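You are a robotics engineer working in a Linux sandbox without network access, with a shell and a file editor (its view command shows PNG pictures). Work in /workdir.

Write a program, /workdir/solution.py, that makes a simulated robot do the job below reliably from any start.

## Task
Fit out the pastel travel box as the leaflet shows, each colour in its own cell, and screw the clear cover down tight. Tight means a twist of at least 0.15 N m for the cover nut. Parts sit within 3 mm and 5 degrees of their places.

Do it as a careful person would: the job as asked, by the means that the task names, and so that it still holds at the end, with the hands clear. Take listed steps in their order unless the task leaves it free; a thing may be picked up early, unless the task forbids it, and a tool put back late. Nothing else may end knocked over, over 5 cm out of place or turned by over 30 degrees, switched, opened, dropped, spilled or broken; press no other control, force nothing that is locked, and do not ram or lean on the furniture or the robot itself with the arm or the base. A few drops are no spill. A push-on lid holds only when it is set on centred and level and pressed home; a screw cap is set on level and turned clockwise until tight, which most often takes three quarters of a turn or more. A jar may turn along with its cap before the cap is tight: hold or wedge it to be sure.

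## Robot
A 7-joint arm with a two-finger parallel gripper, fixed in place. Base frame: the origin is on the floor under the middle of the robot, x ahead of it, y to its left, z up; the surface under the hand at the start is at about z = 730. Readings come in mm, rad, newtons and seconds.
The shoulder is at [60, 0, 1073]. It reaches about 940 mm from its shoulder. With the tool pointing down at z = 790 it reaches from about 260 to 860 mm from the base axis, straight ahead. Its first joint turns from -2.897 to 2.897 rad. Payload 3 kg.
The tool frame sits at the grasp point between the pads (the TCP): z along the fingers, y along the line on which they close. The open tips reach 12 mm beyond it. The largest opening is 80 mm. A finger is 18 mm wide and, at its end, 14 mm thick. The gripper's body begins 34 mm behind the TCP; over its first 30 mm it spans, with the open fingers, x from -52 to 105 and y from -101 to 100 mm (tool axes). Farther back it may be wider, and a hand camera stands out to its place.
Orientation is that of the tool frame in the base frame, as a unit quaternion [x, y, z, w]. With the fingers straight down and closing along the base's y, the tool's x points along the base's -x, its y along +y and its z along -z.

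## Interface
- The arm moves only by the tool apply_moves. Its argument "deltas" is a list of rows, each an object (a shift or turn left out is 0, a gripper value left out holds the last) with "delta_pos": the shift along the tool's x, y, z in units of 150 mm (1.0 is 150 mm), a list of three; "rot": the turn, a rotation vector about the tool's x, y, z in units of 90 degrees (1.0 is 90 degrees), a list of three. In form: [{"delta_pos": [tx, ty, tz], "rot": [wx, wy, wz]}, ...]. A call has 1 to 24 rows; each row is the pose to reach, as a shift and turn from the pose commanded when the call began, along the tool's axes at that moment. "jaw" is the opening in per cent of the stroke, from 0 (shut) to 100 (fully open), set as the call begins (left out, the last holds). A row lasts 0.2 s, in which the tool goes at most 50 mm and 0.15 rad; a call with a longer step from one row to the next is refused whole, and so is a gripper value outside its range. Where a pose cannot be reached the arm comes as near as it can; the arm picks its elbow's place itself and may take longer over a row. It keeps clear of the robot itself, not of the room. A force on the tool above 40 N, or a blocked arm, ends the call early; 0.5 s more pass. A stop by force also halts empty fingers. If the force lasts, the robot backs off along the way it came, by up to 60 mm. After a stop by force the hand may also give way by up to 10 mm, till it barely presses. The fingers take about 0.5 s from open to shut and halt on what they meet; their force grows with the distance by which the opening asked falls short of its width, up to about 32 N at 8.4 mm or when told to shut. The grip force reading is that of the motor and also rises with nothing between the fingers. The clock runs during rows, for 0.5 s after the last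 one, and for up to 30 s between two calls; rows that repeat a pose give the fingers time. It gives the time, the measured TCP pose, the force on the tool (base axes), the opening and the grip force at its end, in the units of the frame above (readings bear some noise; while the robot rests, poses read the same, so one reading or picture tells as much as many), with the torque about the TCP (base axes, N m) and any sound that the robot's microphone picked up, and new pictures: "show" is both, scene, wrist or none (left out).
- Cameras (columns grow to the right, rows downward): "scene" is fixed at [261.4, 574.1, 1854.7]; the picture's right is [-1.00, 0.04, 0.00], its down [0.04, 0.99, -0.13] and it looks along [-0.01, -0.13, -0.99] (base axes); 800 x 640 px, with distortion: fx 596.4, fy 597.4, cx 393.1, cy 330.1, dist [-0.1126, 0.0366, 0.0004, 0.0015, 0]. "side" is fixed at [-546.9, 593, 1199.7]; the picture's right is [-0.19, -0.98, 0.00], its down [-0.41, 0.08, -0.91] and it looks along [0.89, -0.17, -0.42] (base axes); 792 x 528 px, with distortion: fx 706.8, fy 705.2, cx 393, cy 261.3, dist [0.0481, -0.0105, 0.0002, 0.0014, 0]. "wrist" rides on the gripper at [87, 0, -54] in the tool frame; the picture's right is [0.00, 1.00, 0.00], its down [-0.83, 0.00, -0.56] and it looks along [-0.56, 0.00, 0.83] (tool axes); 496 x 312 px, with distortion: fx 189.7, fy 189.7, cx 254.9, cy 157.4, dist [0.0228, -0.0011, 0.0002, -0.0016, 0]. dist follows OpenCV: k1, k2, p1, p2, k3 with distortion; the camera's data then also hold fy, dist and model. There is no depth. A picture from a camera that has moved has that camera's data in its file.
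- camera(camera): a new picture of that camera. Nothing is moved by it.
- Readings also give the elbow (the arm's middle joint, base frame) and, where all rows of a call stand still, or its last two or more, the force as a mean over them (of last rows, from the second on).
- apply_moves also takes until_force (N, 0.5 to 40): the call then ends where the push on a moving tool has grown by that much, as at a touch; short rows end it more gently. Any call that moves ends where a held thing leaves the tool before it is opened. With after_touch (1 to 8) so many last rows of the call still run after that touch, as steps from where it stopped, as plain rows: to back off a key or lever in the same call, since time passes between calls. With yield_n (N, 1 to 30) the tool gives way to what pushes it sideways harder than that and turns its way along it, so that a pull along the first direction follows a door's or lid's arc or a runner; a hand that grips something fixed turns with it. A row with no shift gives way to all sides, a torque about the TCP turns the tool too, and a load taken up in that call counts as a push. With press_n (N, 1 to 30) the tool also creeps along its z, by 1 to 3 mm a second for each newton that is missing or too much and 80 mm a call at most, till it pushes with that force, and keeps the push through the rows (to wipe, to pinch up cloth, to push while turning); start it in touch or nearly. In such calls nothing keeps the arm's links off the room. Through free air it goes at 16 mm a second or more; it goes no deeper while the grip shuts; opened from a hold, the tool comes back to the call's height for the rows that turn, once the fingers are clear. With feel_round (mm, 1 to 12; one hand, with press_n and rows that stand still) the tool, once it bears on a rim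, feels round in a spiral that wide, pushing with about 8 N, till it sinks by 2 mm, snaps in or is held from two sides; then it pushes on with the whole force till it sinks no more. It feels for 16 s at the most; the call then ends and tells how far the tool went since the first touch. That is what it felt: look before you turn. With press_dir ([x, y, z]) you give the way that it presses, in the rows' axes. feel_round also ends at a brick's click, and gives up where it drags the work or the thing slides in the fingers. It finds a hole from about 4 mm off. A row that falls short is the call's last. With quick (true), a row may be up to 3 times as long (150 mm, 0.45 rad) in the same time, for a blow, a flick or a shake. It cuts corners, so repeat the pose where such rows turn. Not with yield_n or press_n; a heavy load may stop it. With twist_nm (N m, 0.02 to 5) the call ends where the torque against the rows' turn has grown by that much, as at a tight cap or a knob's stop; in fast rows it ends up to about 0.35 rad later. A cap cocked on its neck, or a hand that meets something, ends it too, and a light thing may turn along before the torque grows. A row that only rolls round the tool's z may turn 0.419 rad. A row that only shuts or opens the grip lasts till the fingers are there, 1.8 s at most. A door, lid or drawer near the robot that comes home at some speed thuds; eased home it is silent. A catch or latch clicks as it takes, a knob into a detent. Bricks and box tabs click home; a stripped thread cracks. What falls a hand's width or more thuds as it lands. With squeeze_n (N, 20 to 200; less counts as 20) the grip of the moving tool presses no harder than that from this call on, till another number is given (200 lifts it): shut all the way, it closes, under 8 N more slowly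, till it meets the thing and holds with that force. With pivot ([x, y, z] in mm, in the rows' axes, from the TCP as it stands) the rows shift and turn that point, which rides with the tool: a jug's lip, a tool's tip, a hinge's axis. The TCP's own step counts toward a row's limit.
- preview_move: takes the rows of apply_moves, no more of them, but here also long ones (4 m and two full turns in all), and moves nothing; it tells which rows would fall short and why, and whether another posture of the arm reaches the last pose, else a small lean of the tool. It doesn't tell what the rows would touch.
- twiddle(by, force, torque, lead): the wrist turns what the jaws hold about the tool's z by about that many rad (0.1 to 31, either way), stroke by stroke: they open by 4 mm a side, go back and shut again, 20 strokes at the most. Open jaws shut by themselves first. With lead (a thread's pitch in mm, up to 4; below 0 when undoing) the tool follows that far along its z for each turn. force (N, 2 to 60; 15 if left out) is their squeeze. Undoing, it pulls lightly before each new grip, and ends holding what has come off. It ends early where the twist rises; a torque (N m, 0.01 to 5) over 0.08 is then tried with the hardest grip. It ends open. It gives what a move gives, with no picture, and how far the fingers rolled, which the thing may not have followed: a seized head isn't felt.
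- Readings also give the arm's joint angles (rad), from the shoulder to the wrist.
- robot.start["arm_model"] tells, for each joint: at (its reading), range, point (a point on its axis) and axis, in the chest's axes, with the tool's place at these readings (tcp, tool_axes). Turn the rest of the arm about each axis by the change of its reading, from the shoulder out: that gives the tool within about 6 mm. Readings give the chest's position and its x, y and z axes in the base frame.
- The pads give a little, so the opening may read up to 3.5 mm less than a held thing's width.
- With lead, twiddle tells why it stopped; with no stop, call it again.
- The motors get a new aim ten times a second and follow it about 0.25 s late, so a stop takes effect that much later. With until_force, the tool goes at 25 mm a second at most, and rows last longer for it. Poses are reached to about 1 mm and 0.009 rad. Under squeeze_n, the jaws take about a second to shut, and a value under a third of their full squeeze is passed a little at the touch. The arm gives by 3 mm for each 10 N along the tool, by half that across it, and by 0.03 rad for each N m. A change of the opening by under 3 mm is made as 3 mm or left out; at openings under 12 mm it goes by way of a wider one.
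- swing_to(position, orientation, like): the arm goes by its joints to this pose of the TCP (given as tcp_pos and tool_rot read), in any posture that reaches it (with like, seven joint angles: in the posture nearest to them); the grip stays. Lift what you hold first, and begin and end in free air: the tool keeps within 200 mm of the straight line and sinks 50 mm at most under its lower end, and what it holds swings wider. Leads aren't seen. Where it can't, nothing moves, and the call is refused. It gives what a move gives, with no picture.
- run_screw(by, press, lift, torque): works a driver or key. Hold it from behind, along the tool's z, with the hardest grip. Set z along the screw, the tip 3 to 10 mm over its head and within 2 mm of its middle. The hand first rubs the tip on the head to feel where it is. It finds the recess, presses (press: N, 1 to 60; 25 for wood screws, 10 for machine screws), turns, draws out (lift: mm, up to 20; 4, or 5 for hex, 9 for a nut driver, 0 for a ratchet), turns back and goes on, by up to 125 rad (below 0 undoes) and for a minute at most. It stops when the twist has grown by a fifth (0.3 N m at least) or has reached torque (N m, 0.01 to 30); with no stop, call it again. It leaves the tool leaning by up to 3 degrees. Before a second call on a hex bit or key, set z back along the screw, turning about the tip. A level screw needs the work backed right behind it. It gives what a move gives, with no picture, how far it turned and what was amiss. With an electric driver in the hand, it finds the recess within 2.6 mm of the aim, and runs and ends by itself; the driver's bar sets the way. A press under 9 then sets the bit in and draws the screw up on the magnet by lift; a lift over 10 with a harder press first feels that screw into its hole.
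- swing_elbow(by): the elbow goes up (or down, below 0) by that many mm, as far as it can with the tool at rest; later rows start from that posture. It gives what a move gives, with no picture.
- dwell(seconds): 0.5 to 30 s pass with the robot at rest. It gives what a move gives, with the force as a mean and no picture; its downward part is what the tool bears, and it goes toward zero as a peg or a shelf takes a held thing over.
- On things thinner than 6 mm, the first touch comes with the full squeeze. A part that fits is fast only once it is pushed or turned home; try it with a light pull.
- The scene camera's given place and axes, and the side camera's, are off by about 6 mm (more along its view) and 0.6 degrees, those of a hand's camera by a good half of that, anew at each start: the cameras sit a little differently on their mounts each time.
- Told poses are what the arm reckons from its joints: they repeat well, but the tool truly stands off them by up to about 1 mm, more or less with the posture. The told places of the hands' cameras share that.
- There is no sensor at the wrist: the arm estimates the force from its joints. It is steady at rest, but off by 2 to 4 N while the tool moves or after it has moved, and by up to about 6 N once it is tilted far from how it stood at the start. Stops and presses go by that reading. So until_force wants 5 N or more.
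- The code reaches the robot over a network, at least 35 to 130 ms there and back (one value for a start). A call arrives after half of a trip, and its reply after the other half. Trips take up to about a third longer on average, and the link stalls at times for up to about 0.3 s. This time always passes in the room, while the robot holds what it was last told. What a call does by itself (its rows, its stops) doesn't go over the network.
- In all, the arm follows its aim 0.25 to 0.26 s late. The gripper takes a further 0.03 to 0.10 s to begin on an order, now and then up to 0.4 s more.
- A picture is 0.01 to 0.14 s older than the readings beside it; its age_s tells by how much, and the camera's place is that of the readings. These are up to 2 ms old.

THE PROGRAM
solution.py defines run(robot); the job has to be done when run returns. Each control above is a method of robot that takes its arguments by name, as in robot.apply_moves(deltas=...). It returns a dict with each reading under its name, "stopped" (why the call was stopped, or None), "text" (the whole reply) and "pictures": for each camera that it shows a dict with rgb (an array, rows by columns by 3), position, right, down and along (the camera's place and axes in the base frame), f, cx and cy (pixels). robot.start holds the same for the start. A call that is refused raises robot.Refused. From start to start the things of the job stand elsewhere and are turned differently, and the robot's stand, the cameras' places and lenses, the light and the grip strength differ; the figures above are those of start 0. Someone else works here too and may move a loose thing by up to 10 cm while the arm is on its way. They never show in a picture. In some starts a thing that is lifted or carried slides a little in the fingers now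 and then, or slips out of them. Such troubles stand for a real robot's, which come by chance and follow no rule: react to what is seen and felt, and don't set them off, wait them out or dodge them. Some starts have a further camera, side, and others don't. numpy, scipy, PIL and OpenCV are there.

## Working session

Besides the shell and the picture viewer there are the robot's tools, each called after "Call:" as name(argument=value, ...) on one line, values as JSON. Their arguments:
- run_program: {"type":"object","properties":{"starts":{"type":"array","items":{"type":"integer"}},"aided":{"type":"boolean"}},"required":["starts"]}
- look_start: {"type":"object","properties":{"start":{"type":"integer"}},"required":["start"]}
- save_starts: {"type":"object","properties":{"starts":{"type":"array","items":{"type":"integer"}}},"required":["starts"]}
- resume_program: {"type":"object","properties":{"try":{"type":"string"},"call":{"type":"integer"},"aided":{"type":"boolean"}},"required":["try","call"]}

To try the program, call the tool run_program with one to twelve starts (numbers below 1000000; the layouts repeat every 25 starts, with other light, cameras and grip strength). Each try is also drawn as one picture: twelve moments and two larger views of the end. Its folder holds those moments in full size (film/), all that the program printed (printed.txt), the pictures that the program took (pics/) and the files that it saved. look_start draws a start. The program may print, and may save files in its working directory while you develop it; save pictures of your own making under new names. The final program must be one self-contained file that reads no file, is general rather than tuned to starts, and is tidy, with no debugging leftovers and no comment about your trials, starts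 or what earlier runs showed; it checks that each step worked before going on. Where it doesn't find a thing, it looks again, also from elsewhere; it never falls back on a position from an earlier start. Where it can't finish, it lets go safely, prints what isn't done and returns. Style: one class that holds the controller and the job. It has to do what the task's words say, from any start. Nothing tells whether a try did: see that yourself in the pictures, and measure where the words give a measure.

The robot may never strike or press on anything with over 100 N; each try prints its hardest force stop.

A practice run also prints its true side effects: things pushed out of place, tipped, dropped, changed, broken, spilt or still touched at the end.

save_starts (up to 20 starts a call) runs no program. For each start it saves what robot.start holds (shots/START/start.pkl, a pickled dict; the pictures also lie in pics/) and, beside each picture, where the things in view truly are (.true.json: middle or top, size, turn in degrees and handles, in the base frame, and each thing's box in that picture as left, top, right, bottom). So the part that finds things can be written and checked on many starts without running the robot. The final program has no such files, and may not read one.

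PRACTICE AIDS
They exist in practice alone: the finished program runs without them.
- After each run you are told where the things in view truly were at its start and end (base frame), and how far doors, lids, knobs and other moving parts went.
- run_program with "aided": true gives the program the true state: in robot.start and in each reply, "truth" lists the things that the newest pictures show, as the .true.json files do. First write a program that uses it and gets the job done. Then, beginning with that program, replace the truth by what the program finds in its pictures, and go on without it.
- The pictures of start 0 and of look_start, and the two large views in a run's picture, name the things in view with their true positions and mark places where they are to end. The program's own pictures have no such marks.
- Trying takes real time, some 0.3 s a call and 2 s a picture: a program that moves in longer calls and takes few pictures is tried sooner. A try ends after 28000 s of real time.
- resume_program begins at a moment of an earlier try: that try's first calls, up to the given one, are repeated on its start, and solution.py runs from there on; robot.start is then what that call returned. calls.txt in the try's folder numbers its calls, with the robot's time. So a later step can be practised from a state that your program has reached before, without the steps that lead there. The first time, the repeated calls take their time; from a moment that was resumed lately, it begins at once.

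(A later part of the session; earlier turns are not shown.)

```bash
cd /workdir && cat src/h_job.py
```

```text
    # ---- the job ----

    def present(self, step):
        """Bring the held part just over its place; give the tool pose that seats it."""
        def goal():
            pose = self.seat(step.kind, self.grip, step.place)
            if pose is None:
                raise Trouble(f"the {step.kind.name} does not sit well in the fingers")
            return pose

        def above(height):
            pose = goal()
            sunk = (self.box @ step.place - pose @ self.grip)[2, 3]
            return shift(z=step.kind.entry + height + sunk) @ pose

        turning = 1.5 if step.kind is COVER else 0.3
        self.measure_grip(self.watch_box(lambda: above(50)), (3, 0.4, 3, 0.3, 4, turning))
        for _ in range(3):
            if self.measure_grip(self.watch_box(lambda: above(0), 1), (2, 0.4, 2, 0.3, 3, turning)) < 2:
                break
        self.move(above(-4))
        return goal()

    def insert(self, kind, goal):
        """Lower the held part, feeling round for the opening wherever it catches."""
        for reach in (0, 1.2, 1.2, 2, 2, 3):
            if reach:
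                part, angles = self.aim @ self.grip, np.radians(np.arange(22) * 50)
                radii = reach * np.minimum(1, 0.3 + np.arange(22) / 14)
                sway = 0 if kind is NUT else np.degrees(0.7 / kind.half[0])
                path = [nudge((r * np.cos(a), r * np.sin(a), -2, 0, 0, sway * r * np.sin(a * 0.45)))
                        for a, r in zip(angles, radii)] + [shift(z=-2)]
                self.follow([part @ row @ inv(self.grip) for row in path])
            stopped = self.move(shift(z=goal[2, 3] - self.aim[2, 3] - 3) @ self.aim, 4, until_force=6)
            if self.width < 1.5:
                raise Trouble(f"the {kind.name} left the fingers")
            if not stopped or self.tool[2, 3] - goal[2, 3] < kind.slack:
                return
        self.move(shift(z=goal[2, 3] + kind.entry + 10 - self.aim[2, 3]) @ self.aim, 5)
        raise Trouble(f"the {kind.name} does not go in")

    def press(self, step, along):
        """Push on a divider's top with the shut fingers; give how far it stands proud."""
        poses = [self.box @ step.place @ shift(along, 0, 8) @ turn("z", yaw) @ DOWN @ shift(z=-TIP) for yaw in (0, 180)]
        pose = min(filter(self.reaches, poses), key=lambda p: abs(self.attitude(p)[2] - self.attitude(self.aim)[2]))
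        self.travel(shift(z=28) @ pose, opening=0)
        self.move(shift(z=14) @ pose)
        self.move(shift(z=-4) @ pose, 2.5, until_force=8)
        proud = self.tool[2, 3] - pose[2, 3]
        self.move(shift(z=28) @ pose)
        return proud

    def deviation(self, step):
        """Take a close look at a fitted part; give its pose relative to its place."""
        kind, yaw = step.kind, azimuth((inv(self.bench) @ self.aim)[:3, 0])
        view = self.watch_box(lambda: self.vantage((self.box @ step.place)[:3, 3], yaw, 110 + kind.half[0] / 2))
        place = self.box @ step.place
        guess, spread, likely = place, 3, True
        if kind is PASTEL:
            (score, guess), spread = self.spot_in_cell(place, view), 0.7
            likely = score > 0.25 and self.misfit(self.shade(kind, guess, [view]), step.colour) < 0.55
        hiding = [solid for solid in self.fixtures() if norm((solid[0] - place)[:3, 3]) > 1]
        pose, quality = self.fit(kind, guess, [view], (spread, spread, 0.4, 0.3, 0.3, min(3, 120 / kind.half[0])), hiding)
        if quality < 0.27 or not likely:
            raise Trouble(f"the {step.name} is not in its place")
        return inv(place) @ pose

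    def align(self, step):
        """Check a pastel in its cell, and draw it to the middle under the finger tips if it lies off."""
        for distance, angle in ((1.4, 2.5), (1.6, 3), (2, 3.5), (2.3, 4)):
            error = self.deviation(step)
            if is_small(error, distance, angle):
                return
            top = self.box @ step.place @ shift(z=9.5)
            start = top @ shift(*error[:2, 3]) @ turn("z", azimuth(error[:3, 0]))
            touch = self.fingertip([shift(z=1.5) @ top], self.fixtures(), (90, 270))
            if touch is None:
                break
            self.drag(start @ touch, top @ touch)
        raise Trouble(f"the {step.name} does not lie straight")

    def wrench(self, way):
        """Give a nut three quarters of a turn; tell whether it stood so fast that its flats forced the fingers apart.

        That takes about twice the twist that counts as tight, and shows more clearly than the arm's torque does.
        """
        self.set_jaws(0)
        narrowest = self.width
        if narrowest < 20:
            raise Trouble("the fingers did not close on the nut")
        for _ in range(18):
            self.follow([self.aim @ turn("z", 15 * way)])
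            narrowest = min(narrowest, self.width)
            if self.width > narrowest + 1:
                return True
        self.set_jaws(NUT.opening)
        back = [self.aim @ turn("z", -way * angle) for angle in np.linspace(22.5, 270, 12)]
        self.follow(back + [back[-1] @ shift(z=0.75 * PITCH * way)])
        return False

    def tighten(self, step):
        """Screw a nut down till it is tight; if it binds before it is down, undo it a little and go on."""
        def over(height, way=1):
            bearing = self.attitude(self.box @ step.place @ DOWN)[1]
            return shift(*carry(self.box @ step.place, UP * height)) @ turn("z", bearing + 220 + 135 * way) @ DOWN

        proud, fast = 5, False
        for _ in range(8):
            view = self.watch_box(lambda: over(50), 4, NUT.opening)
            nut, quality = self.fit(NUT, self.box @ step.place @ shift(z=proud), [view], (0.3, 0.3, 3, 0, 0, 0))
            if quality < 0.3:
                raise Trouble("the nut is not on its stud")
            proud = max(0, (nut - self.box @ step.place)[2, 3])
            if fast and proud < 2.8:
                return
            way, strokes = (-1, 1) if fast else (1, 5)
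            self.travel(over(30, way))
            self.move(over(proud + 8.5, way), 5, until_force=8)
            fast = any(self.wrench(way) for _ in range(strokes)) and way > 0
            proud = (self.aim - self.box @ step.place)[2, 3] - 8.5
            self.release(NUT.opening)
        raise Trouble("the nut does not get tight")

    def choose(self, step):
        """The loose part for a step; of several, one in the box or else the one nearest to the leaflet."""
        parts = [part for part in self.parts if part.kind is step.kind and part.colour == step.colour]
        if not parts:
            raise Trouble(f"the {step.name} is not to be seen")
        return min(parts, key=lambda part: (not self.over_box(part.pose[:3, 3]),
                                            gaps([(part.pose, np.ones(3))], moved(self.bench, LEAFLET.solids)).min()))

    def bring(self, step, part):
        """Fetch a part and put it in its place."""
        kind = step.kind
        for _ in range(4):
            self.make_way(part, step.place)
            if self.take(part, step.place):
                break
            if kind in DIVIDERS and abs(self.grip[1, 2]) > 0.7:
                self.stand_up()
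            else:
                self.park()
        else:
            raise Trouble(f"there is no good grip on the {kind.name}")
        goal = self.present(step)
        if kind is PASTEL:
            self.move(goal, 4, until_force=6)
        else:
            self.insert(kind, goal)
        part.pose = self.box @ step.place
        self.release(kind.opening)

    def install(self, step):
        """Fit one part and check it. A pastel that is in its cell or a nut that is on its stud stays there."""
        kind, part = step.kind, self.choose(step)
        x, y, z = abs(carry(inv(self.box @ step.place), part.pose[:3, 3]))
        if not (kind is PASTEL and max(x, y) < 10 and z < 3 or kind is NUT and max(x, y) < 4 and z < 12):
            self.bring(step, part)
        if kind is NUT:
            self.tighten(step)
        if kind in DIVIDERS and max(abs(self.press(step, sign * kind.half[0] * 0.7)) for sign in (1, -1)) > 2:
            raise Trouble(f"the {step.name} is not home")
        if kind is PASTEL:
            self.align(step)
        elif not is_small(self.deviation(step), 3, 5):
            raise Trouble(f"the {step.name} is not in its place")
        self.parts = [other for other in self.parts if other is not part]
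        step.done = True

    def recheck(self, step):
        """Look at a fitted pastel once more; one that has shifted is fitted again."""
        if not step.done:
            return self.install(step)
        step.done = False
        if not is_small(self.deviation(step), 2.3, 4):
            raise Trouble(f"the {step.name} has shifted")
        step.done = True

    def let_go(self):
        """Put down what is held and take the empty hand up."""
        if self.held and self.width > 1.5:
            self.rise(30)
            self.regain_box()
            self.park()
        self.held = self.grip = None
        self.set_jaws(min(80, self.width + 8))
        self.rise(60)

    def persist(self, action, step=None):
        """Try an action till it works, finding out anew where things are after each mishap."""
        for attempt in range(ATTEMPTS):
            try:
                if attempt and self.box is not None:
                    self.let_go()
                    if step:
                        self.regain_box()
                        self.survey(step)
                return action(step) if step else action()
            except (Trouble, self.robot.Refused):
                if attempt == ATTEMPTS - 1:
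                    raise

    def work(self):
        try:
            self.persist(self.find_box)
            self.persist(self.survey)
            for step in self.steps:
                for earlier in self.steps:
                    if step.kind is COVER and earlier.kind is PASTEL:
                        self.persist(self.recheck, earlier)
                self.persist(self.install, step)
            print("The box is fitted out and both nuts are tight.")
        except (Trouble, self.robot.Refused) as trouble:
            print(f"Stopped: {trouble}. Not done:", ", ".join(step.name for step in self.steps if not step.done))
        try:
            self.let_go()
        except (Trouble, self.robot.Refused):
            self.move(shift(z=-150) @ self.aim, 4, until_force=5)
            self.release(min(80, self.width + 10))


def run(robot):
    BoxFitter(robot).work()
```

```bash
cd /workdir && cat src/a_geometry.py src/b_constants.py src/c_motion.py
```

```text
"""Fit out the pastel travel box and screw its clear cover down.

Lengths are in mm and angles in degrees. Poses are 4 x 4 matrices in the base frame.
The box's own frame has its origin under the middle of the body, x along it and the handle at -y.
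The bench's frame lies on the middle of the mat, with the leaflet at +y.
A solid is a pair of a pose and half sizes.
"""
from itertools import product
from types import SimpleNamespace

import cv2
import numpy as np
from numpy.linalg import inv, norm
from scipy.ndimage import maximum_filter
from scipy.optimize import linear_sum_assignment
from scipy.spatial.transform import Rotation

UP = np.array([0.0, 0.0, 1.0])
CORNERS = np.array(list(product((-1, 1), repeat=3)), float)
CELL = 2  # mm per pixel of a plan


def shift(x=0.0, y=0.0, z=0.0):
    pose = np.eye(4)
    pose[:3, 3] = x, y, z
    return pose


def spin(vector):
    """The pose that turns by a rotation vector given in degrees."""
    pose = np.eye(4)
    pose[:3, :3] = cv2.Rodrigues(np.radians(np.asarray(vector, float)))[0]
    return pose


def turn(axis, angle):
    return spin(np.eye(3)["xyz".index(axis)] * angle)


def nudge(step):
    return shift(*step[:3]) @ spin(step[3:6])


def rotation_of(pose):
    return Rotation.from_matrix(pose[:3, :3]).as_rotvec(degrees=True)


def is_small(change, distance, angle):
    return norm(change[:3, 3]) < distance and norm(rotation_of(change)) < angle


def carry(pose, points):
    return np.asarray(points, float) @ pose[:3, :3].T + pose[:3, 3]


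def unit(vectors):
    return vectors / (norm(vectors, axis=-1, keepdims=True) + 1e-12)


def wrap(angle, period=360):
    return (angle + period / 2) % period - period / 2


def azimuth(vector):
    return np.degrees(np.arctan2(vector[1], vector[0]))


def angle_between(a, b):
    return np.degrees(np.arctan2(norm(np.cross(a, b)), np.dot(a, b)))


def swing(a, b):
    """The shortest rotation vector that takes direction a to direction b."""
    return unit(np.cross(a, b)) * angle_between(a, b)


def uprighting(pose):
    """The quarter turns about a pose's x that bring its z nearest to upright."""
    return turn("x", 90 * round(np.arctan2(-pose[2, 1], pose[2, 2]) / (np.pi / 2)))


def block(xs, ys, zs, pose=np.eye(4)):
    bounds = np.array([xs, ys, zs], float)
    return pose @ shift(*bounds.mean(1)), np.ptp(bounds, axis=1) / 2


def moved(pose, solids):
    return [(pose @ place, half) for place, half in solids]


def gaps(first, second):
    """For each pair of solids, their widest separation along any axis; below 0 they overlap."""
    (pose_a, half_a), (pose_b, half_b) = ([np.array(column) for column in zip(*s)] for s in (first, second))
    axes_a, axes_b = np.broadcast_arrays(pose_a[:, None, :3, :3].swapaxes(2, 3),
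                                         pose_b[None, :, :3, :3].swapaxes(2, 3))
    crossed = np.cross(axes_a[:, :, :, None], axes_b[:, :, None]).reshape(len(first), len(second), 9, 3)
    axes = np.concatenate([axes_a, axes_b, unit(crossed + 1e-6 * UP)], 2)
    apart = abs(axes @ (pose_a[:, None, :3, 3:] - pose_b[None, :, :3, 3:]))
    apart -= abs(axes @ axes_a.swapaxes(2, 3)) @ half_a[:, None, :, None]
    apart -= abs(axes @ axes_b.swapaxes(2, 3)) @ half_b[None, :, :, None]
    return apart.max((2, 3))


def hidden(eye, points, solids):
    """Which points lie behind or inside one of the solids, seen from the eye."""
    blocked = np.zeros(points.shape[:-1], bool)
    for pose, half in solids:
        origin = (eye - pose[:3, 3]) @ pose[:3, :3]
        slope = 1 / ((points - eye) @ pose[:3, :3] + 1e-9)
        middle, extent = -origin * slope, (half - 0.3) * abs(slope)
        enter, leave = (middle - extent).max(-1), (middle + extent).min(-1)
        blocked |= (enter < leave) & (enter < 1) & (leave > 0)
    return blocked


def taps(image, yaw, xs, ys):
    """Copies of a plan, each shifted to bring one point of a turned grid onto the origin."""
    points = np.rint(carry(turn("z", yaw), [(x, y, 0) for x in xs for y in ys])[:, :2] / CELL).astype(int)
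    rim = abs(points).max()
    padded, (height, width) = np.pad(image, rim), image.shape
    return np.array([padded[y:y + height, x:x + width] for x, y in points + rim])


def rectangle(half_x, half_y):
    return [(half_x, -half_y), (half_x, half_y), (-half_x, half_y), (-half_x, -half_y)]


def circle(radius, sides=24):
    angles = np.arange(sides) * 2 * np.pi / sides
    return radius * np.c_[np.cos(angles), np.sin(angles)]


def prism(outline, low, high, cap, pose=np.eye(4)):
    """Samples along the convex edges of a prism with an anticlockwise outline.

    Each holds a point, the edge's direction, the vectors across its two faces and their normals.
    Short edges are sampled more densely, so that they count too.
    """
    def steps(length):
        count = max(1, round(np.sqrt(length * 2.5) - 1))
        return (np.arange(count) + 0.5) / count * length

    corners, rise, samples = np.c_[outline, np.zeros(len(outline))], UP * (high - low), []
    for before, here, after in zip(np.roll(corners, 1, 0), corners, np.roll(corners, -1, 0)):
        arriving, leaving = unit(here - before), unit(after - here)
        out = np.cross(leaving, UP)
        for step in steps(norm(after - here)):
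            samples.append([here + leaving * step + UP * high, leaving, -out * cap, -rise, UP, out])
            samples.append([here + leaving * step + UP * low, leaving, -out * cap, rise, -UP, out])
        if np.cross(arriving, leaving)[2] > 0:
            samples += [[here + UP * (low + step), UP, before - here, after - here, np.cross(arriving, UP), out]
                        for step in steps(high - low)]
    samples = np.array(samples) @ pose[:3, :3].T
    samples[:, 0] += pose[:3, 3]
    return samples


def marking(outline, pose):
    """Samples along the border of a flat shape."""
    samples = prism(outline, 0, 0, 100, pose)
    samples = samples[samples[:, 4] @ pose[:3, 2] > 0.5]
    samples[:, 5] = -samples[:, 4]
    return samples


def notched(half_x, half_y, places, depth):
    """One long side of an outline, from -x to +x, with notches 5 mm wide."""
    side = [(-half_x, half_y)]
    for x in places:
        side += [(x - 2.5, half_y), (x - 2.5, half_y + depth), (x + 2.5, half_y + depth), (x + 2.5, half_y)]
    return side + [(half_x, half_y)]


def outward(limit, step):
    return [0] + [sign * value for value in range(step, limit + 1, step) for sign in (1, -1)]


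def holding(top, depths, sides, offsets=(0,), rolls=(0,), pitch=30):
    """The ways to pinch a thing from above, each with its cost, the plainest first.

    A side is a yaw, the width across it and a cost. The first depth and offset are the best.
    """
    return sorted((cost + 0.4 * (depths[0] - depth) + 0.02 * abs(offset - offsets[0]) + 0.06 * np.hypot(roll, tilt),
                   yaw, width, offset, top - depth, roll, tilt)
                  for depth, (yaw, width, cost), offset, roll, tilt
                  in product(depths, sides, offsets, rolls, outward(pitch, 10)))


DOWN = turn("x", 180)
TIP = 12
ATTEMPTS = 6
TABLE_Z, MAT_X, MAT_STEP = 730, 420, 8.3
FLOOR, RIM, STUD_X, PITCH = 9, 30, 144, 1
SHORT_SLOTS, LONG_SLOTS = (-64, 0, 64), (19, -19)
# In the leaflet's order; log ratios of red to green, of green to blue, and of brightness to the ground's.
SHADES = dict(yellow=(0.12, 1.3, 0.55), orange=(0.55, 0.96, 0.55), red=(1.21, 0.04, 0.42), pink=(0.39, -0.21, 0.55),
              green=(-0.7, 0.79, 0.2), teal=(-1.27, -0.04, 0.18), blue=(-0.52, -0.75, 0.3), purple=(0.55, -0.9, 0.2),
              white=(0, -0.03, 0.55), grey=(0, -0.09, 0.08), brown=(0.37, 0.27, -0.1), black=(0, -0.1, -0.8))

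WARM, BRIGHT = np.array([1.0, 0.0, -1.0]), np.ones(3)
WELL = notched(126, 55, SHORT_SLOTS, 5) + [(y, -x) for x, y in notched(55, 126, (-19, 19), 5)[1:-1]]
WELL += [(-x, -y) for x, y in WELL]
BOX = SimpleNamespace(
    tone=WARM,
    edges=np.concatenate([prism(rectangle(160, 67), 0, RIM, 12), prism(WELL, FLOOR, RIM, 12)]),
    solids=[block((-160, 160), (-67, 67), (0, FLOOR)),
            block((-160, 160), (55, 67), (0, RIM)), block((-160, 160), (-67, -55), (0, RIM)),
            block((126, 160), (-67, 67), (0, RIM)), block((-160, -126), (-67, 67), (0, RIM)),
            block((141, 147), (-3, 3), (RIM, 50)), block((-147, -141), (-3, 3), (RIM, 50)),
            block((-52, 52), (-88, -67), (8, 22))])
BOARD = shift(-21, 152.4, 6) @ turn("x", 60) @ shift(0, 150, 0)
LEAFLET = SimpleNamespace(
    tone=BRIGHT,
    edges=marking(rectangle(211.5, 150), BOARD),
    solids=[block((-212, 212), (-152, 152), (-6, 0), BOARD), block((-170, 130), (163, 323), (0, 12))])
MAT = SimpleNamespace(
    tone=None,
    edges=prism(rectangle(MAT_X, 275), -MAT_STEP, 0, 100, shift(y=75)),
    solids=[block((-MAT_X - 2, MAT_X + 2), (-200, 350), (-50, 0)), block((-900, 900), (-400, 600), (-50, -MAT_STEP))])
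HOLDERS = [block((x - 7, x + 7), (y - 11, y + 11), (0, 6))
           for x, y in [*product((-246, -155, -94, -3, 59, 150), [118]), *product((-101, 101), (-119, -155))]]

# entry: how far over its place a part is clear of the box; slack: how high it may stop and still be in.
DIVIDER = dict(tone=WARM, hue=(0.135, 0.24), levels=[9], rise=4, rests=[turn("x", angle) for angle in (0, 90, -90)],
               symmetry=180, entry=29, slack=2.5, lean=22, opening=14)
FACES = [(0, 4, 0), (180, 4, 0)]
SHORT = SimpleNamespace(
    name="short divider", half=np.array([59, 2, 8]), yaw_step=4, **DIVIDER,
    holds=holding(8, (9, 7, 5, 3), FACES, outward(50, 10) + [55, -55], outward(27, 3)),
    edges=prism([(-59, -8), (59, -8)] + notched(59, 8, (-19, 19), -8)[::-1], -2, 2, 16, turn("x", 90)))
LONG = SimpleNamespace(
    name="long divider", half=np.array([130, 2, 8]), yaw_step=2, **DIVIDER,
    holds=holding(8, (9, 7, 5), FACES, (46, 38, 30, 20, 0, -30, 80, -80), outward(27, 3), 20),
    edges=prism(notched(130, -8, SHORT_SLOTS, 8) + [(130, 8), (-130, 8)], -2, 2, 16, turn("x", 90)))
FLAT_HOLDS = holding(2, (5, 3), [(0, 16, 0), (180, 16, 0)], outward(50, 10), outward(9, 3))
PASTEL = SimpleNamespace(
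    name="pastel", half=np.array([25, 9.5, 9.5]), tone=None, levels=[17, 9], rise=8, yaw_step=10,
    rests=[turn("x", 22), turn("x", -22), turn("y", 12), turn("y", -12)], symmetry=180, entry=30, lean=22, opening=28,
    holds=holding(9.5, (7, 5, 3), [(0, 19, 0), (180, 19, 0), (90, 50, 1), (270, 50, 1)], outward(8, 8), outward(12, 6)),
    edges=prism(rectangle(22.3, 6.8), -6.8, 6.8, 18), rounding=2.7)
NUT = SimpleNamespace(
    name="nut", half=np.array([12.2, 12.2, 7]), tone=None, hue=(0.2, 0.8), levels=[9], rise=4, yaw_step=180,
    rests=[turn("z", yaw) @ turn("y", 55) for yaw in range(0, 360, 45)], symmetry=30, entry=24, slack=9, lean=12, opening=36,
    holds=sorted((0.7 * (5.4 - depth) + 0.1 * abs(side) + 0.06 * abs(pitch), yaw, 24.5,
                  *carry(shift(z=1.6) @ turn("y", -pitch), (side, 0, -depth))[[0, 2]], 0, pitch)
                 for depth, side, yaw, pitch in product((5.4, 3.2, 1), outward(4, 2), range(0, 360, 10), outward(90, 10))),
    edges=np.concatenate([prism(circle(12.1), -3, 6.3, 20), marking(circle(3.4, 12), shift(z=6.3))]))
KNOB = prism(circle(10.4), 11, 21.8, 20)
COVER = SimpleNamespace(
    name="cover", half=np.array([160, 67, 2]), tone=None, levels=[4], rise=2, yaw_step=2,
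    rests=[], symmetry=180, entry=28, slack=2.5, lean=12, opening=36,
    holds=holding(22, [15], [(yaw, 21, abs(yaw % 180 - 82) / 20) for yaw in range(7, 360, 15)], pitch=20),
    edges=np.concatenate([KNOB[KNOB[:, 0, 2] > 11.1]] + [marking(circle(radius, 14), shift(x, 0, 2))
                                                        for x in (-STUD_X, STUD_X) for radius in (3.3, 7)]))
DIVIDERS, KINDS = (SHORT, LONG), (LONG, SHORT, COVER, PASTEL, NUT)
for _kind in KINDS:
    _kind.solids = [(np.eye(4), _kind.half)] + [block((-11, 11), (-11, 11), (2, 24))] * (_kind is COVER)


def leaflet_steps():
    """The parts in the leaflet's order, each with its place in the box."""
    steps = [(SHORT, None, shift(x, 0, FLOOR + 8) @ turn("z", 90)) for x in SHORT_SLOTS]
    steps += [(LONG, None, shift(0, y, FLOOR + 8)) for y in LONG_SLOTS]
    steps += [(PASTEL, colour, shift(x, y, FLOOR + 9.5))
              for colour, (y, x) in zip(SHADES, product((38, 0, -38), (-96, -32, 32, 96)))]
    steps += [(COVER, None, shift(z=RIM + 2))] + [(NUT, None, shift(x, 0, RIM + 11)) for x in (STUD_X, -STUD_X)]
    return [SimpleNamespace(kind=kind, colour=colour, name=f"{colour or ''} {kind.name}".strip(), place=place, done=False)
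            for kind, colour, place in steps]


class Trouble(Exception):
    """A step did not work."""


class BoxFitter:
    """Drives the arm, finds the parts with the cameras and does the job."""

    def __init__(self, robot):
        self.robot = robot
        chest = shift(*robot.start["chest position"])
        chest[:3, :3] = np.transpose(robot.start["chest axes"])
        self.shoulder = carry(chest, robot.start["arm_model"]["point"][1])
        self.random = np.random.default_rng(0)
        self.lens, self.white = np.eye(4), np.ones(3)
        self.box = self.bench = None
        self.steps, self.parts, self.failed_grasps = leaflet_steps(), [], []
        self.held = self.grip = None
        self.note(robot.start)
        self.aim = self.tool.copy()

    # ---- the arm ----

    def note(self, reply):
        self.tool = shift(*reply["tcp_pos"])
        self.tool[:3, :3] = Rotation.from_quat(reply["tool_rot"]).as_matrix()
        self.width, self.force = reply["width"], np.array(reply["ft_force"])
        self.joints = np.array(reply["joint angles"])
        return reply

    def stands_at(self, pose, distance, angle):
        return is_small(inv(pose) @ self.tool, distance, angle)

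    def follow(self, path, **options):
        """Run through the poses; tell why the arm stopped early, if it did."""
        for first in range(0, len(path), 24):
            rows = path[first:first + 24]
            steps = [inv(self.aim) @ pose for pose in rows]
            deltas = [{"delta_pos": list(step[:3, 3] / 150), "rot": list(rotation_of(step) / 90)} for step in steps]
            stopped = self.note(self.robot.apply_moves(deltas=deltas, **options))["stopped"]
            if stopped or not self.stands_at(rows[-1], 8, 4):
                line = [a + (b - a) * t for a, b in zip([self.aim] + rows, rows) for t in np.linspace(0, 1, 41)]
                self.aim = min(line, key=lambda pose: norm((pose - self.tool) * (20, 20, 20, 1)))
                self.aim[:3, :3] = Rotation.from_matrix(self.aim[:3, :3]).as_matrix()
                if not self.stands_at(self.aim, 3, 2):
                    self.aim = self.tool.copy()
                return stopped or "the arm fell short"
            self.aim = rows[-1]
        return None

    def attitude(self, pose):
        """The tool's lean, its bearing from the shoulder, and its heading within the wrist's range."""
        lean = swing(-UP, pose[:3, 2])
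        bearing = azimuth(pose[:3, 3] - self.shoulder)
        return lean, bearing, (azimuth((spin(-lean) @ pose)[:3, 0]) - bearing - 45) % 360 + 45

    def line(self, start, end, step=40):
        """Rows along a straight line that turn the wrist the way round that it can go."""
        (lean_a, bearing_a, heading_a), (lean_b, bearing_b, heading_b) = self.attitude(start), self.attitude(end)
        yaw = heading_b - heading_a + wrap(bearing_b - bearing_a)
        way = end[:3, 3] - start[:3, 3]
        count = int(max(norm(way) / step, np.hypot(abs(yaw) * 1.05, norm(lean_b - lean_a) * 1.2) / 7.5)) + 1
        return [shift(*(start[:3, 3] + way * t)) @ spin(lean_a + (lean_b - lean_a) * t)
                @ turn("z", bearing_a + heading_a + yaw * t) @ DOWN for t in np.arange(1, count + 1) / count]

    def move(self, goal, step=40, **options):
        return self.follow(self.line(self.aim, goal, step), **options)

    def set_jaws(self, opening):
        """Work the fingers; a stop by force halts them, so they are told again."""
        for _ in range(3):
            if not self.follow([self.aim] * 2, jaw=opening / 0.8):
                return

    def reaches(self, pose):
        wrist = pose[:3, 3] - 207 * pose[:3, 2] - self.shoulder
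        stretch = np.hypot(wrist @ pose[:3, 2], norm(wrist @ pose[:3, :2]) - 88)
        return stretch < 700 and norm((pose[:3, 3] - self.shoulder)[:2]) > 270 and 72 < self.attitude(pose)[2] < 378

    def hand(self, opening):
        """The solids of the hand in the tool's frame: finger tips, finger roots, body, camera, wrist."""
        inner = opening / 2
        fingers = [block((-9, 9), (side * inner, side * (inner + thickness)), span)
                   for thickness, span in ((14, (-12, 12)), (26, (-36, -12))) for side in (1, -1)]
        return fingers + [block((-19, 19), (-94, 94), (-60, -34)), block((-24, 24), (-101, 101), (-66, -41)),
                          block((-30, 30), (-98, 98), (-100, -66)), block((-52, 0), (-17, 17), (-85, -39)),
                          block((20, 106), (-15, 15), (-110, -40)), block((-55, 55), (-55, 55), (-290, -100))]

    def tip_height(self, pose, opening):
        """How far over the mat the lowest corner of the fingers is."""
        corners = [carry(finger, CORNERS * half) for finger, half in moved(pose, self.hand(opening)[:2])]
        return np.min(corners, (0, 1))[2] - self.bench[2, 3]

    def contents(self):
        """The solids of the box and of the parts fitted so far, in the box's frame."""
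        return BOX.solids + [solid for step in self.steps if step.done for solid in moved(step.place, step.kind.solids)]

    def fixtures(self):
        return moved(self.bench, LEAFLET.solids) + moved(self.box, self.contents())

    def scenery(self, spared=None):
        """All that can hide a thing."""
        return self.fixtures() + [solid for part in self.parts if part is not self.held and part is not spared
                                  for solid in moved(part.pose, part.kind.solids)]

    def obstacles(self, spared=None):
        return self.scenery(spared) + moved(self.bench, MAT.solids + HOLDERS)

    def room(self, poses, opening, obstacles):
        """The empty hand's least gap to the obstacles; that of its body counts for less than that of the tips."""
        hand = self.hand(opening)
        least = np.min([gaps(moved(pose, hand), obstacles).min(1) for pose in poses], 0)
        return min(least[:2].min(), least[2:].min() - 1.5)

    def clearance(self, poses, opening, obstacles):
        """The least gap between the hand, with what it holds, and the obstacles."""
        hand = self.hand(opening) + (moved(self.grip, self.held.kind.solids) if self.held else [])
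        return min(gaps(moved(pose, hand), obstacles).min() for pose in poses)

    def travel(self, goal, opening=None):
        """Go to a pose in free air: directly, or else higher up and along the lane in front of the leaflet."""
        def lifted(pose, height, lane=np.inf):
            x, y, z = carry(inv(self.bench), pose[:3, 3])
            return shift(*(self.bench[:3, :3] @ [0, min(y, lane) - y, max(z, height) - z])) @ pose

        routes = [[]] + [[lifted(self.aim, z), lifted(goal, z)] for z in (75, 110)]
        routes += [[lifted(self.aim, z, 130), lifted(self.aim, z, y), lifted(goal, z, y), lifted(goal, z, 130)]
                   for z, y in ((110, 50), (110, -10), (170, -50))]
        obstacles, width = self.obstacles(), self.width if opening is None else opening
        wanted = min(14, self.clearance([self.aim, goal], width, obstacles) - 1)
        best, widest = None, -np.inf
        for route in routes:
            stops = [self.aim] + route + [goal]
            path = [row for a, b in zip(stops, stops[1:]) for row in self.line(a, b)]
            gap = self.clearance(path, width, obstacles)
            if gap > widest:
                best, widest = path, gap
            if gap >= wanted:
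                break
        if widest < min(0, self.clearance([self.aim], width, obstacles) - 1):
            raise Trouble("there is no free way for the hand")
        stopped = self.follow(best + [goal], **({} if opening is None else {"jaw": opening / 0.8}))
        if stopped:
            raise Trouble(f"the way was cut short ({stopped})")
        self.settle(goal)

    def settle(self, goal):
        """Keep the elbow up, and the arm's aim where the tool is."""
        if abs(self.joints[2]) > 0.5:
            self.note(self.robot.swing_elbow(by=200))
        if not self.stands_at(goal, 1.1, 0.55):
            try:
                self.note(self.robot.swing_to(position=list(goal[:3, 3]), like=list(self.joints),
                                              orientation=list(Rotation.from_matrix(goal[:3, :3]).as_quat())))
            except self.robot.Refused:
                self.aim = self.tool.copy()

    def rise(self, height):
        """Go straight up, then turn the wrist away from the end of its range."""
        self.follow([shift(z=z) @ self.aim for z in np.linspace(0, height, int(height / 15) + 2)[1:]])
        roll = np.degrees(np.clip(self.joints[6], -2.6, 1) - self.joints[6])
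        if roll:
            self.follow([self.aim @ turn("z", roll * t / 10) for t in range(1, 11)])
```

```bash
cd /workdir && cat src/d_vision.py src/e_box.py
```

```text
    # ---- the cameras ----

    def view_of(self, picture, on_hand):
        pose = shift(*picture["position"])
        axes = np.column_stack([picture["right"], picture["down"], picture["along"]])
        pose[:3, :3] = Rotation.from_matrix(axes).as_matrix()
        return SimpleNamespace(
            image=cv2.GaussianBlur(picture["rgb"].astype(np.float32), (0, 0), 0.6), pose=pose, tool=self.tool,
            focal=np.array([picture["f"], picture.get("fy", picture["f"])]), on_hand=on_hand,
            centre=np.array([picture["cx"], picture["cy"]]), distortion=picture.get("dist", [0] * 5),
            fingers=moved(self.tool, [(pose, half + 1) for pose, half in self.hand(self.width)[:4]]) * on_hand)

    def look(self, camera="wrist"):
        return self.view_of(self.robot.camera(camera=camera)["pictures"][camera], camera == "wrist")

    def eye(self, view):
        return view.pose @ self.lens if view.on_hand else view.pose

    @staticmethod
    def project(view, points):
        """Pixels of points given in the camera's frame."""
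        x, y = (np.clip(points[..., k] / np.maximum(points[..., 2], 1), -2, 2) for k in (0, 1))
        k1, k2, p1, p2, k3 = view.distortion
        r = np.minimum(x * x + y * y, 3)
        gain = 1 + r * (k1 + r * (k2 + r * k3))
        return view.centre + view.focal * np.stack([x * gain + 2 * p1 * x * y + p2 * (r + 2 * x * x),
                                                    y * gain + p1 * (r + 2 * y * y) + 2 * p2 * x * y], -1)

    def sight(self, view, points, solids=()):
        """The pixels of points, and which of them the view shows."""
        eye = self.eye(view)
        pixels = self.project(view, carry(inv(eye), points))
        inside = ((pixels > 2) & (pixels < np.array(view.image.shape[1::-1]) - 3)).all(-1)
        opaque = [solid for solid in solids if solid[1] is not COVER.half]
        inside[inside] = ~hidden(eye[:3, 3], points[inside], view.fingers + opaque)
        return pixels, inside

    @staticmethod
    def sample(view, pixels):
        return cv2.remap(view.image, pixels.astype(np.float32), None, cv2.INTER_LINEAR, None, cv2.BORDER_REPLICATE)

    def plan_view(self, view, plane, xs, ys, solids=()):
        """The picture redrawn on a plane, and where that is valid."""
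        x, y = np.meshgrid(xs, ys)
        pixels, valid = self.sight(view, carry(plane, np.dstack([x, y, 0 * x])), solids)
        return self.sample(view, pixels), valid

    def colours(self, views, plane, half):
        """The colours that the views show on a patch of a plane."""
        shown = [self.plan_view(view, plane, *(np.linspace(-h, h, 9) for h in half)) for view in views]
        return np.concatenate([image[valid] for image, valid in shown] + [np.full((1, 3), 100)])

    def probe(self, kind, pose, view, solids, spread, radius):
        """Search a view across each visible edge of a model.

        For every sample it gives how its pixel moves with the unknowns, and a table of the nearest
        edge in the picture, and of that edge's strength, for each quarter pixel of such a move.
        """
        eye = self.eye(view)
        edges, camera = kind.edges, inv(eye) @ pose
        exposure = np.einsum("nfk,nk->nf", edges[:, 4:], inv(camera)[:3, 3] - edges[:, 0])
        facing = exposure > 0
        outline, sharp = facing.sum(1) == 1, (edges[:, 4] * edges[:, 5]).sum(1) < 0.5
        bulge = np.einsum("nf,nfk->nk", np.where(outline[:, None], abs(exposure[:, ::-1]), 1), edges[:, 4:])
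        points = edges[:, 0] + getattr(kind, "rounding", 0) * unit(bulge)
        pixels, seen = self.sight(view, carry(pose, points), solids)
        ends = self.project(view, carry(camera, points[:, None] + edges[:, 1:4])) - pixels[:, None]
        along = unit(ends[:, 0])
        across = along[:, ::-1] * [-1, 1]
        widths = np.einsum("nfk,nk->nf", ends[:, 1:], across) * facing
        seen &= (outline | facing.all(1) & sharp) & ~(facing & (abs(widths) < 2.2)).any(1) | outline & ~sharp & seen
        if seen.sum() < 4:
            return None
        points, pixels, along, across = points[seen], pixels[seen], along[seen], across[seen]
        inward = np.sign(widths.sum(1))[seen] * outline[seen]

        slopes = []
        for k in np.flatnonzero(spread):
            step = np.eye(12)[k] * spread[k] / 100
            change = self.project(view, carry(inv(nudge(step[6:])) @ camera @ nudge(step), points)) - pixels
            slopes.append(100 * (change * across).sum(1))

        offsets = np.arange(-4 * radius - 3, 4 * radius + 4) / 4
        lines = pixels[:, None] + offsets[:, None] * across[:, None]
        profile = sum(self.sample(view, lines + k * along[:, None]) for k in (-1, 0, 1)) / 3
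        rise = cv2.GaussianBlur(profile[:, 6:] - profile[:, :-6], (7, 1), 1.5)
        grey = rise.mean(2)
        contrast = np.sqrt(grey ** 2 + 3 * ((rise - grey[..., None]) ** 2).sum(2))
        strength = contrast / (contrast + 0.08 * (profile[:, 3:-3].mean(2) + 30))
        if kind.tone is not None:
            strength *= np.where(inward[:, None] * (rise @ kind.tone) < 0, 0.4, 1)
        peaks = (contrast == maximum_filter(contrast, (1, 7))) & (strength > 0.25)
        peaks[:, [0, -1]] = False
        index = np.arange(peaks.shape[1])
        before = np.maximum.accumulate(np.where(peaks, index, -999), 1)
        after = np.minimum.accumulate(np.where(peaks, index, 999)[:, ::-1], 1)[:, ::-1]
        nearest = np.where(index - before < after - index, before, after)
        return np.transpose(slopes), nearest / 4 - radius, np.take_along_axis(strength, nearest.clip(0, index[-1]), 1)

    def fit(self, kind, pose, views, spread, solids=(), starts=150, lens=(0,) * 6):
        """Move a model till its edges lie on those in the views; give its pose and how well they agree.

        The spread tells how far off the pose may be along and about its own axes. With a spread for
        the lens, the hand camera's mounting is corrected along with it.
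        """
        spread = np.r_[spread, lens].astype(float)
        free = spread > 0
        origin, mount, found, quality = pose, self.lens, np.zeros(free.sum()), 0
        nearest = min(norm(self.eye(view)[:3, 3] - pose[:3, 3]) / view.focal[0] for view in views)
        size = norm(kind.edges[:, 0], axis=1).max()
        wide = int(np.clip(2 * (spread[:3].max() + size * np.radians(spread[3:].max())) / nearest, 5, 40))
        for radius, count in ((wide, starts), (6, starts // 4), (4, 1)):
            probes = [p for view in views if (p := self.probe(kind, pose, view, solids, spread, radius))]
            if not probes:
                return origin, 0
            slopes, targets, strengths = (np.concatenate(column) for column in zip(*probes))
            squares = (slopes[:, :, None] * slopes[:, None]).reshape(len(slopes), -1)
            steps = self.random.normal(size=(max(count, 1), len(found))) * radius / wide
            steps[0] = 0
            for blur in (3, 2, 2, 1.4, 1, 1, 0.7, 0.7):
                moves = steps @ slopes.T
                cells = np.arange(len(slopes)), np.clip((moves + radius) * 4 + 0.5, 0, 8 * radius).astype(int)
                misses = targets[cells] - moves
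                weights = strengths[cells] * np.exp(-0.5 * (misses / blur) ** 2)
                normal = (weights @ squares).reshape(len(steps), len(found), -1) + 2 * np.eye(len(found))
                pull = (weights * misses) @ slopes - 2 * (found + steps)
                steps += np.linalg.solve(normal, pull[..., None])[..., 0]
            best = np.argmax(weights.mean(1) - 0.004 * ((found + steps) ** 2).sum(1))
            found, quality = found + steps[best], weights[best].mean()
            step = np.zeros(12)
            step[free] = found * spread[free]
            pose, self.lens = origin @ nudge(step), mount @ nudge(step[6:])
        return pose, quality

    # ---- the box and the leaflet ----

    def spot_box(self, view):
        """The best match in a view for a brown frame, round a pale floor while it is empty: its score and pose."""
        cell = 5
        xs, ys = np.arange(-600, 1100, cell), np.arange(-1100, 1100, cell)
        ground = TABLE_Z + MAT_STEP if self.bench is None else self.bench[2, 3]
        image, valid = self.plan_view(view, shift(z=ground + RIM - 3), xs, ys)
        logs = np.log(image / self.white + 15)
        warmth, light = logs @ WARM, logs.mean(2)
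        x, y = np.meshgrid(*[np.arange(-40, 41) * cell] * 2)
        best = (-np.inf, None)
        for yaw in range(0, 180, 5):
            u, v = abs(carry(turn("z", -yaw), np.dstack([x, y, 0 * x])).transpose(2, 0, 1)[:2])
            well, body, margin = (u < 124) & (v < 52), (u < 160) & (v < 68), (u < 180) & (v < 88)
            cues = ([(warmth.clip(0.05, 0.35), margin & ~well, body)] if self.steps[0].done
                    else [(warmth, margin, body & ~well), (light, body, well)])
            score = 0
            for channel, area, mark in cues:
                pattern, area = area * (mark - mark[area].mean()) / mark[area].std() / area.sum(), area / area.sum()
                mean, square, match = (cv2.filter2D(a.astype(np.float32), -1, k) for a, k in
                                       ((channel, area), (channel ** 2, area), (channel, pattern)))
                score = score + match / np.sqrt(np.maximum(square - mean ** 2, 0) + 0.01) / len(cues)
            score *= cv2.filter2D(valid.astype(np.float32), -1, body / body.sum()) > 0.8
            row, column = np.unravel_index(score.argmax(), score.shape)
            if score.max() > best[0]:
                best = (score.max(), shift(xs[column], ys[row], ground) @ turn("z", yaw))
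        return best

    def find_box(self):
        """Find the box and the leaflet, and calibrate the hand camera on the box."""
        for angle in (0, 20, -40, 60, -80):
            self.move(shift(z=max(0, 1100 - self.aim[2, 3]) if angle else 0) @ self.aim, jaw=100)
            self.move(turn("z", angle) @ self.aim)
            score, pose = max((self.spot_box(self.look(name)) for name in ("scene", "wrist")), key=lambda s: s[0])
            if score < 0.5:
                continue
            if pose[:3, 1] @ (pose[:3, 3] - self.shoulder) < 0:
                pose = pose @ turn("z", 180)
            self.box = self.bench = pose
            if self.calibrate():
                return
        raise Trouble("the box is not to be seen")

    def calibrate(self):
        self.travel(self.bench @ shift(0, -30, 200) @ turn("z", -90) @ DOWN)
        views = [self.look()]
        score, pose = self.spot_box(views[0])
        if score < 0.5:
            return False
        pose = pose @ turn("z", 180 * (pose[:3, 0] @ self.bench[:3, 0] < 0))
        self.box, _ = self.fit(BOX, pose, views, (8, 8, 3, 0, 0, 3), moved(pose, BOX.solids), 400)
        self.bench, _ = self.fit(LEAFLET, self.box, views, (15, 15, 0, 0, 0, 3), starts=400)
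        for x, y, yaw, pitch, roll in ((0, 0, -90, 20, 0), (0, 0, -90, 0, 18), (0, 0, -90, 0, -18),
                                       (-40, -10, -45, 10, 0), (-60, 0, 0, 10, 0), (0, 20, -90, -15, 0),
                                       (40, -10, -135, 10, 0), (60, 0, -175, 10, 0), (0, 0, -90, 0, 0)):
            goal = self.box @ shift(x, y, 115) @ turn("z", yaw) @ DOWN @ spin((roll, pitch, 0))
            if self.reaches(goal):
                self.travel(goal)
                views.append(self.look())
        self.box, _ = self.fit(BOX, self.box, views, (3, 3, 3, 0, 0, 1), self.fixtures(), 60, (2, 2, 4, 0.4, 0.4, 0.4))
        self.box[2, 3] = self.feel_height(self.box @ shift(z=FLOOR) @ turn("z", -90) @ DOWN) - FLOOR
        self.box, quality = self.fit(BOX, self.box, views, (1, 1, 0, 0, 0, 0.3), self.fixtures(), 20,
                                     (1.5, 1.5, 1.5, 0.3, 0.3, 0.3))
        self.bench[2, 3] = self.box[2, 3]
        self.bench, _ = self.fit(LEAFLET, self.bench, views, (3, 3, 0, 0, 0, 1), moved(self.box, BOX.solids))
        floor = np.median(self.colours(views, self.box @ shift(z=FLOOR), (110, 35)), 0)
        self.white = floor / floor.mean()
        if self.handle_showing(self.box @ turn("z", 180), views) > self.handle_showing(self.box, views) + 0.2:
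            self.box = self.box @ turn("z", 180)
        return quality > 0.5

    def handle_showing(self, pose, views):
        """How much brass is seen where the handle belongs."""
        return np.median(np.log(self.colours(views, pose @ shift(0, -83, 16), (35, 3)) + 15) @ WARM)

    def feel_height(self, spot):
        """Touch a level surface with the shut fingers and give its height."""
        self.travel(spot @ shift(z=-45), opening=0)
        self.move(spot @ shift(z=-22))
        if not self.move(spot, 2, until_force=5):
            raise Trouble("there is no surface where one was seen")
        self.follow([self.aim @ shift(z=1.5)] * 2)
        height = self.tool[2, 3] - 12
        self.move(spot @ shift(z=-70), jaw=100)
        return height

    def fit_box(self, pose, view, spread):
        """Fit the box with its dividers near a pose; the edges have to agree both along it and across it."""
        edges = [marking(rectangle(step.kind.half[0] - 5, 2), step.place @ shift(z=8))
                 for step in self.steps if step.done and step.kind in DIVIDERS]
        x, y, z = abs(BOX.edges[:, 0]).T
        edges = np.concatenate(edges + [BOX.edges[(x > 159) | (y > 66) | (z == RIM)]]) if edges else BOX.edges
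        solids = moved(pose, self.contents())
        solids += moved(self.tool @ self.grip, self.held.kind.solids) if self.held else []
        whole, across = (SimpleNamespace(tone=WARM, edges=e) for e in (edges, edges[abs(edges[:, 1, 0]) < 0.5]))
        pose, quality = self.fit(whole, pose, [view], (spread, spread, 0, 0, 0, spread / 2), solids, 40 * spread)
        return pose, min(quality, self.fit(across, pose, [view], (0.3, 0.3, 0, 0, 0, 0), solids, 1)[1])

    def watch_box(self, stand, spread=3, opening=None):
        """Look from a pose that depends on the box and correct the box's pose, searching for it if it is gone."""
        for again in (False, True):
            if again:
                self.regain_box()
            self.travel(stand(), opening)
            view = self.look()
            pose, quality = self.fit_box(self.box, view, spread)
            if quality > 0.3:
                self.box = pose
                break
        return view

    def regain_box(self):
        """Look for the box from above, where it was and round about."""
        for yaw, height in ((-90, 260), (0, 300), (-150, 330)):
            self.travel(self.vantage(self.box[:3, 3], yaw, height))
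            view = self.look()
            spotted = self.spot_box(view)[1]
            spotted = spotted @ turn("z", 180 * (spotted[:3, 0] @ self.box[:3, 0] < 0))
            pose, quality = max((self.fit_box(guess, view, 6) for guess in (self.box, spotted)), key=lambda f: f[1])
            if quality > 0.35:
                self.box = pose
                return
        raise Trouble("the box is not to be seen")

    def vantage(self, target, yaw, height):
        """A tool pose from which the hand camera looks down on a point, as steeply as can be."""
        obstacles = self.obstacles()
        for raised, turned, pitch in product((0, 50, 110), outward(180, 30), (20, 10, 0, -12, -25)):
            pose = self.bench @ turn("z", yaw + turned) @ DOWN @ turn("y", pitch)
            gaze = pose[:3, :3] @ [-0.375, 0, 0.927]
            pose[:3, 3] = target + gaze * (height + raised) / gaze[2] - pose[:3, :3] @ [87, 0, -54]
            if self.reaches(pose) and self.clearance([pose], self.width, obstacles) > 20:
                return pose
        raise Trouble("there is no place to look from")
```

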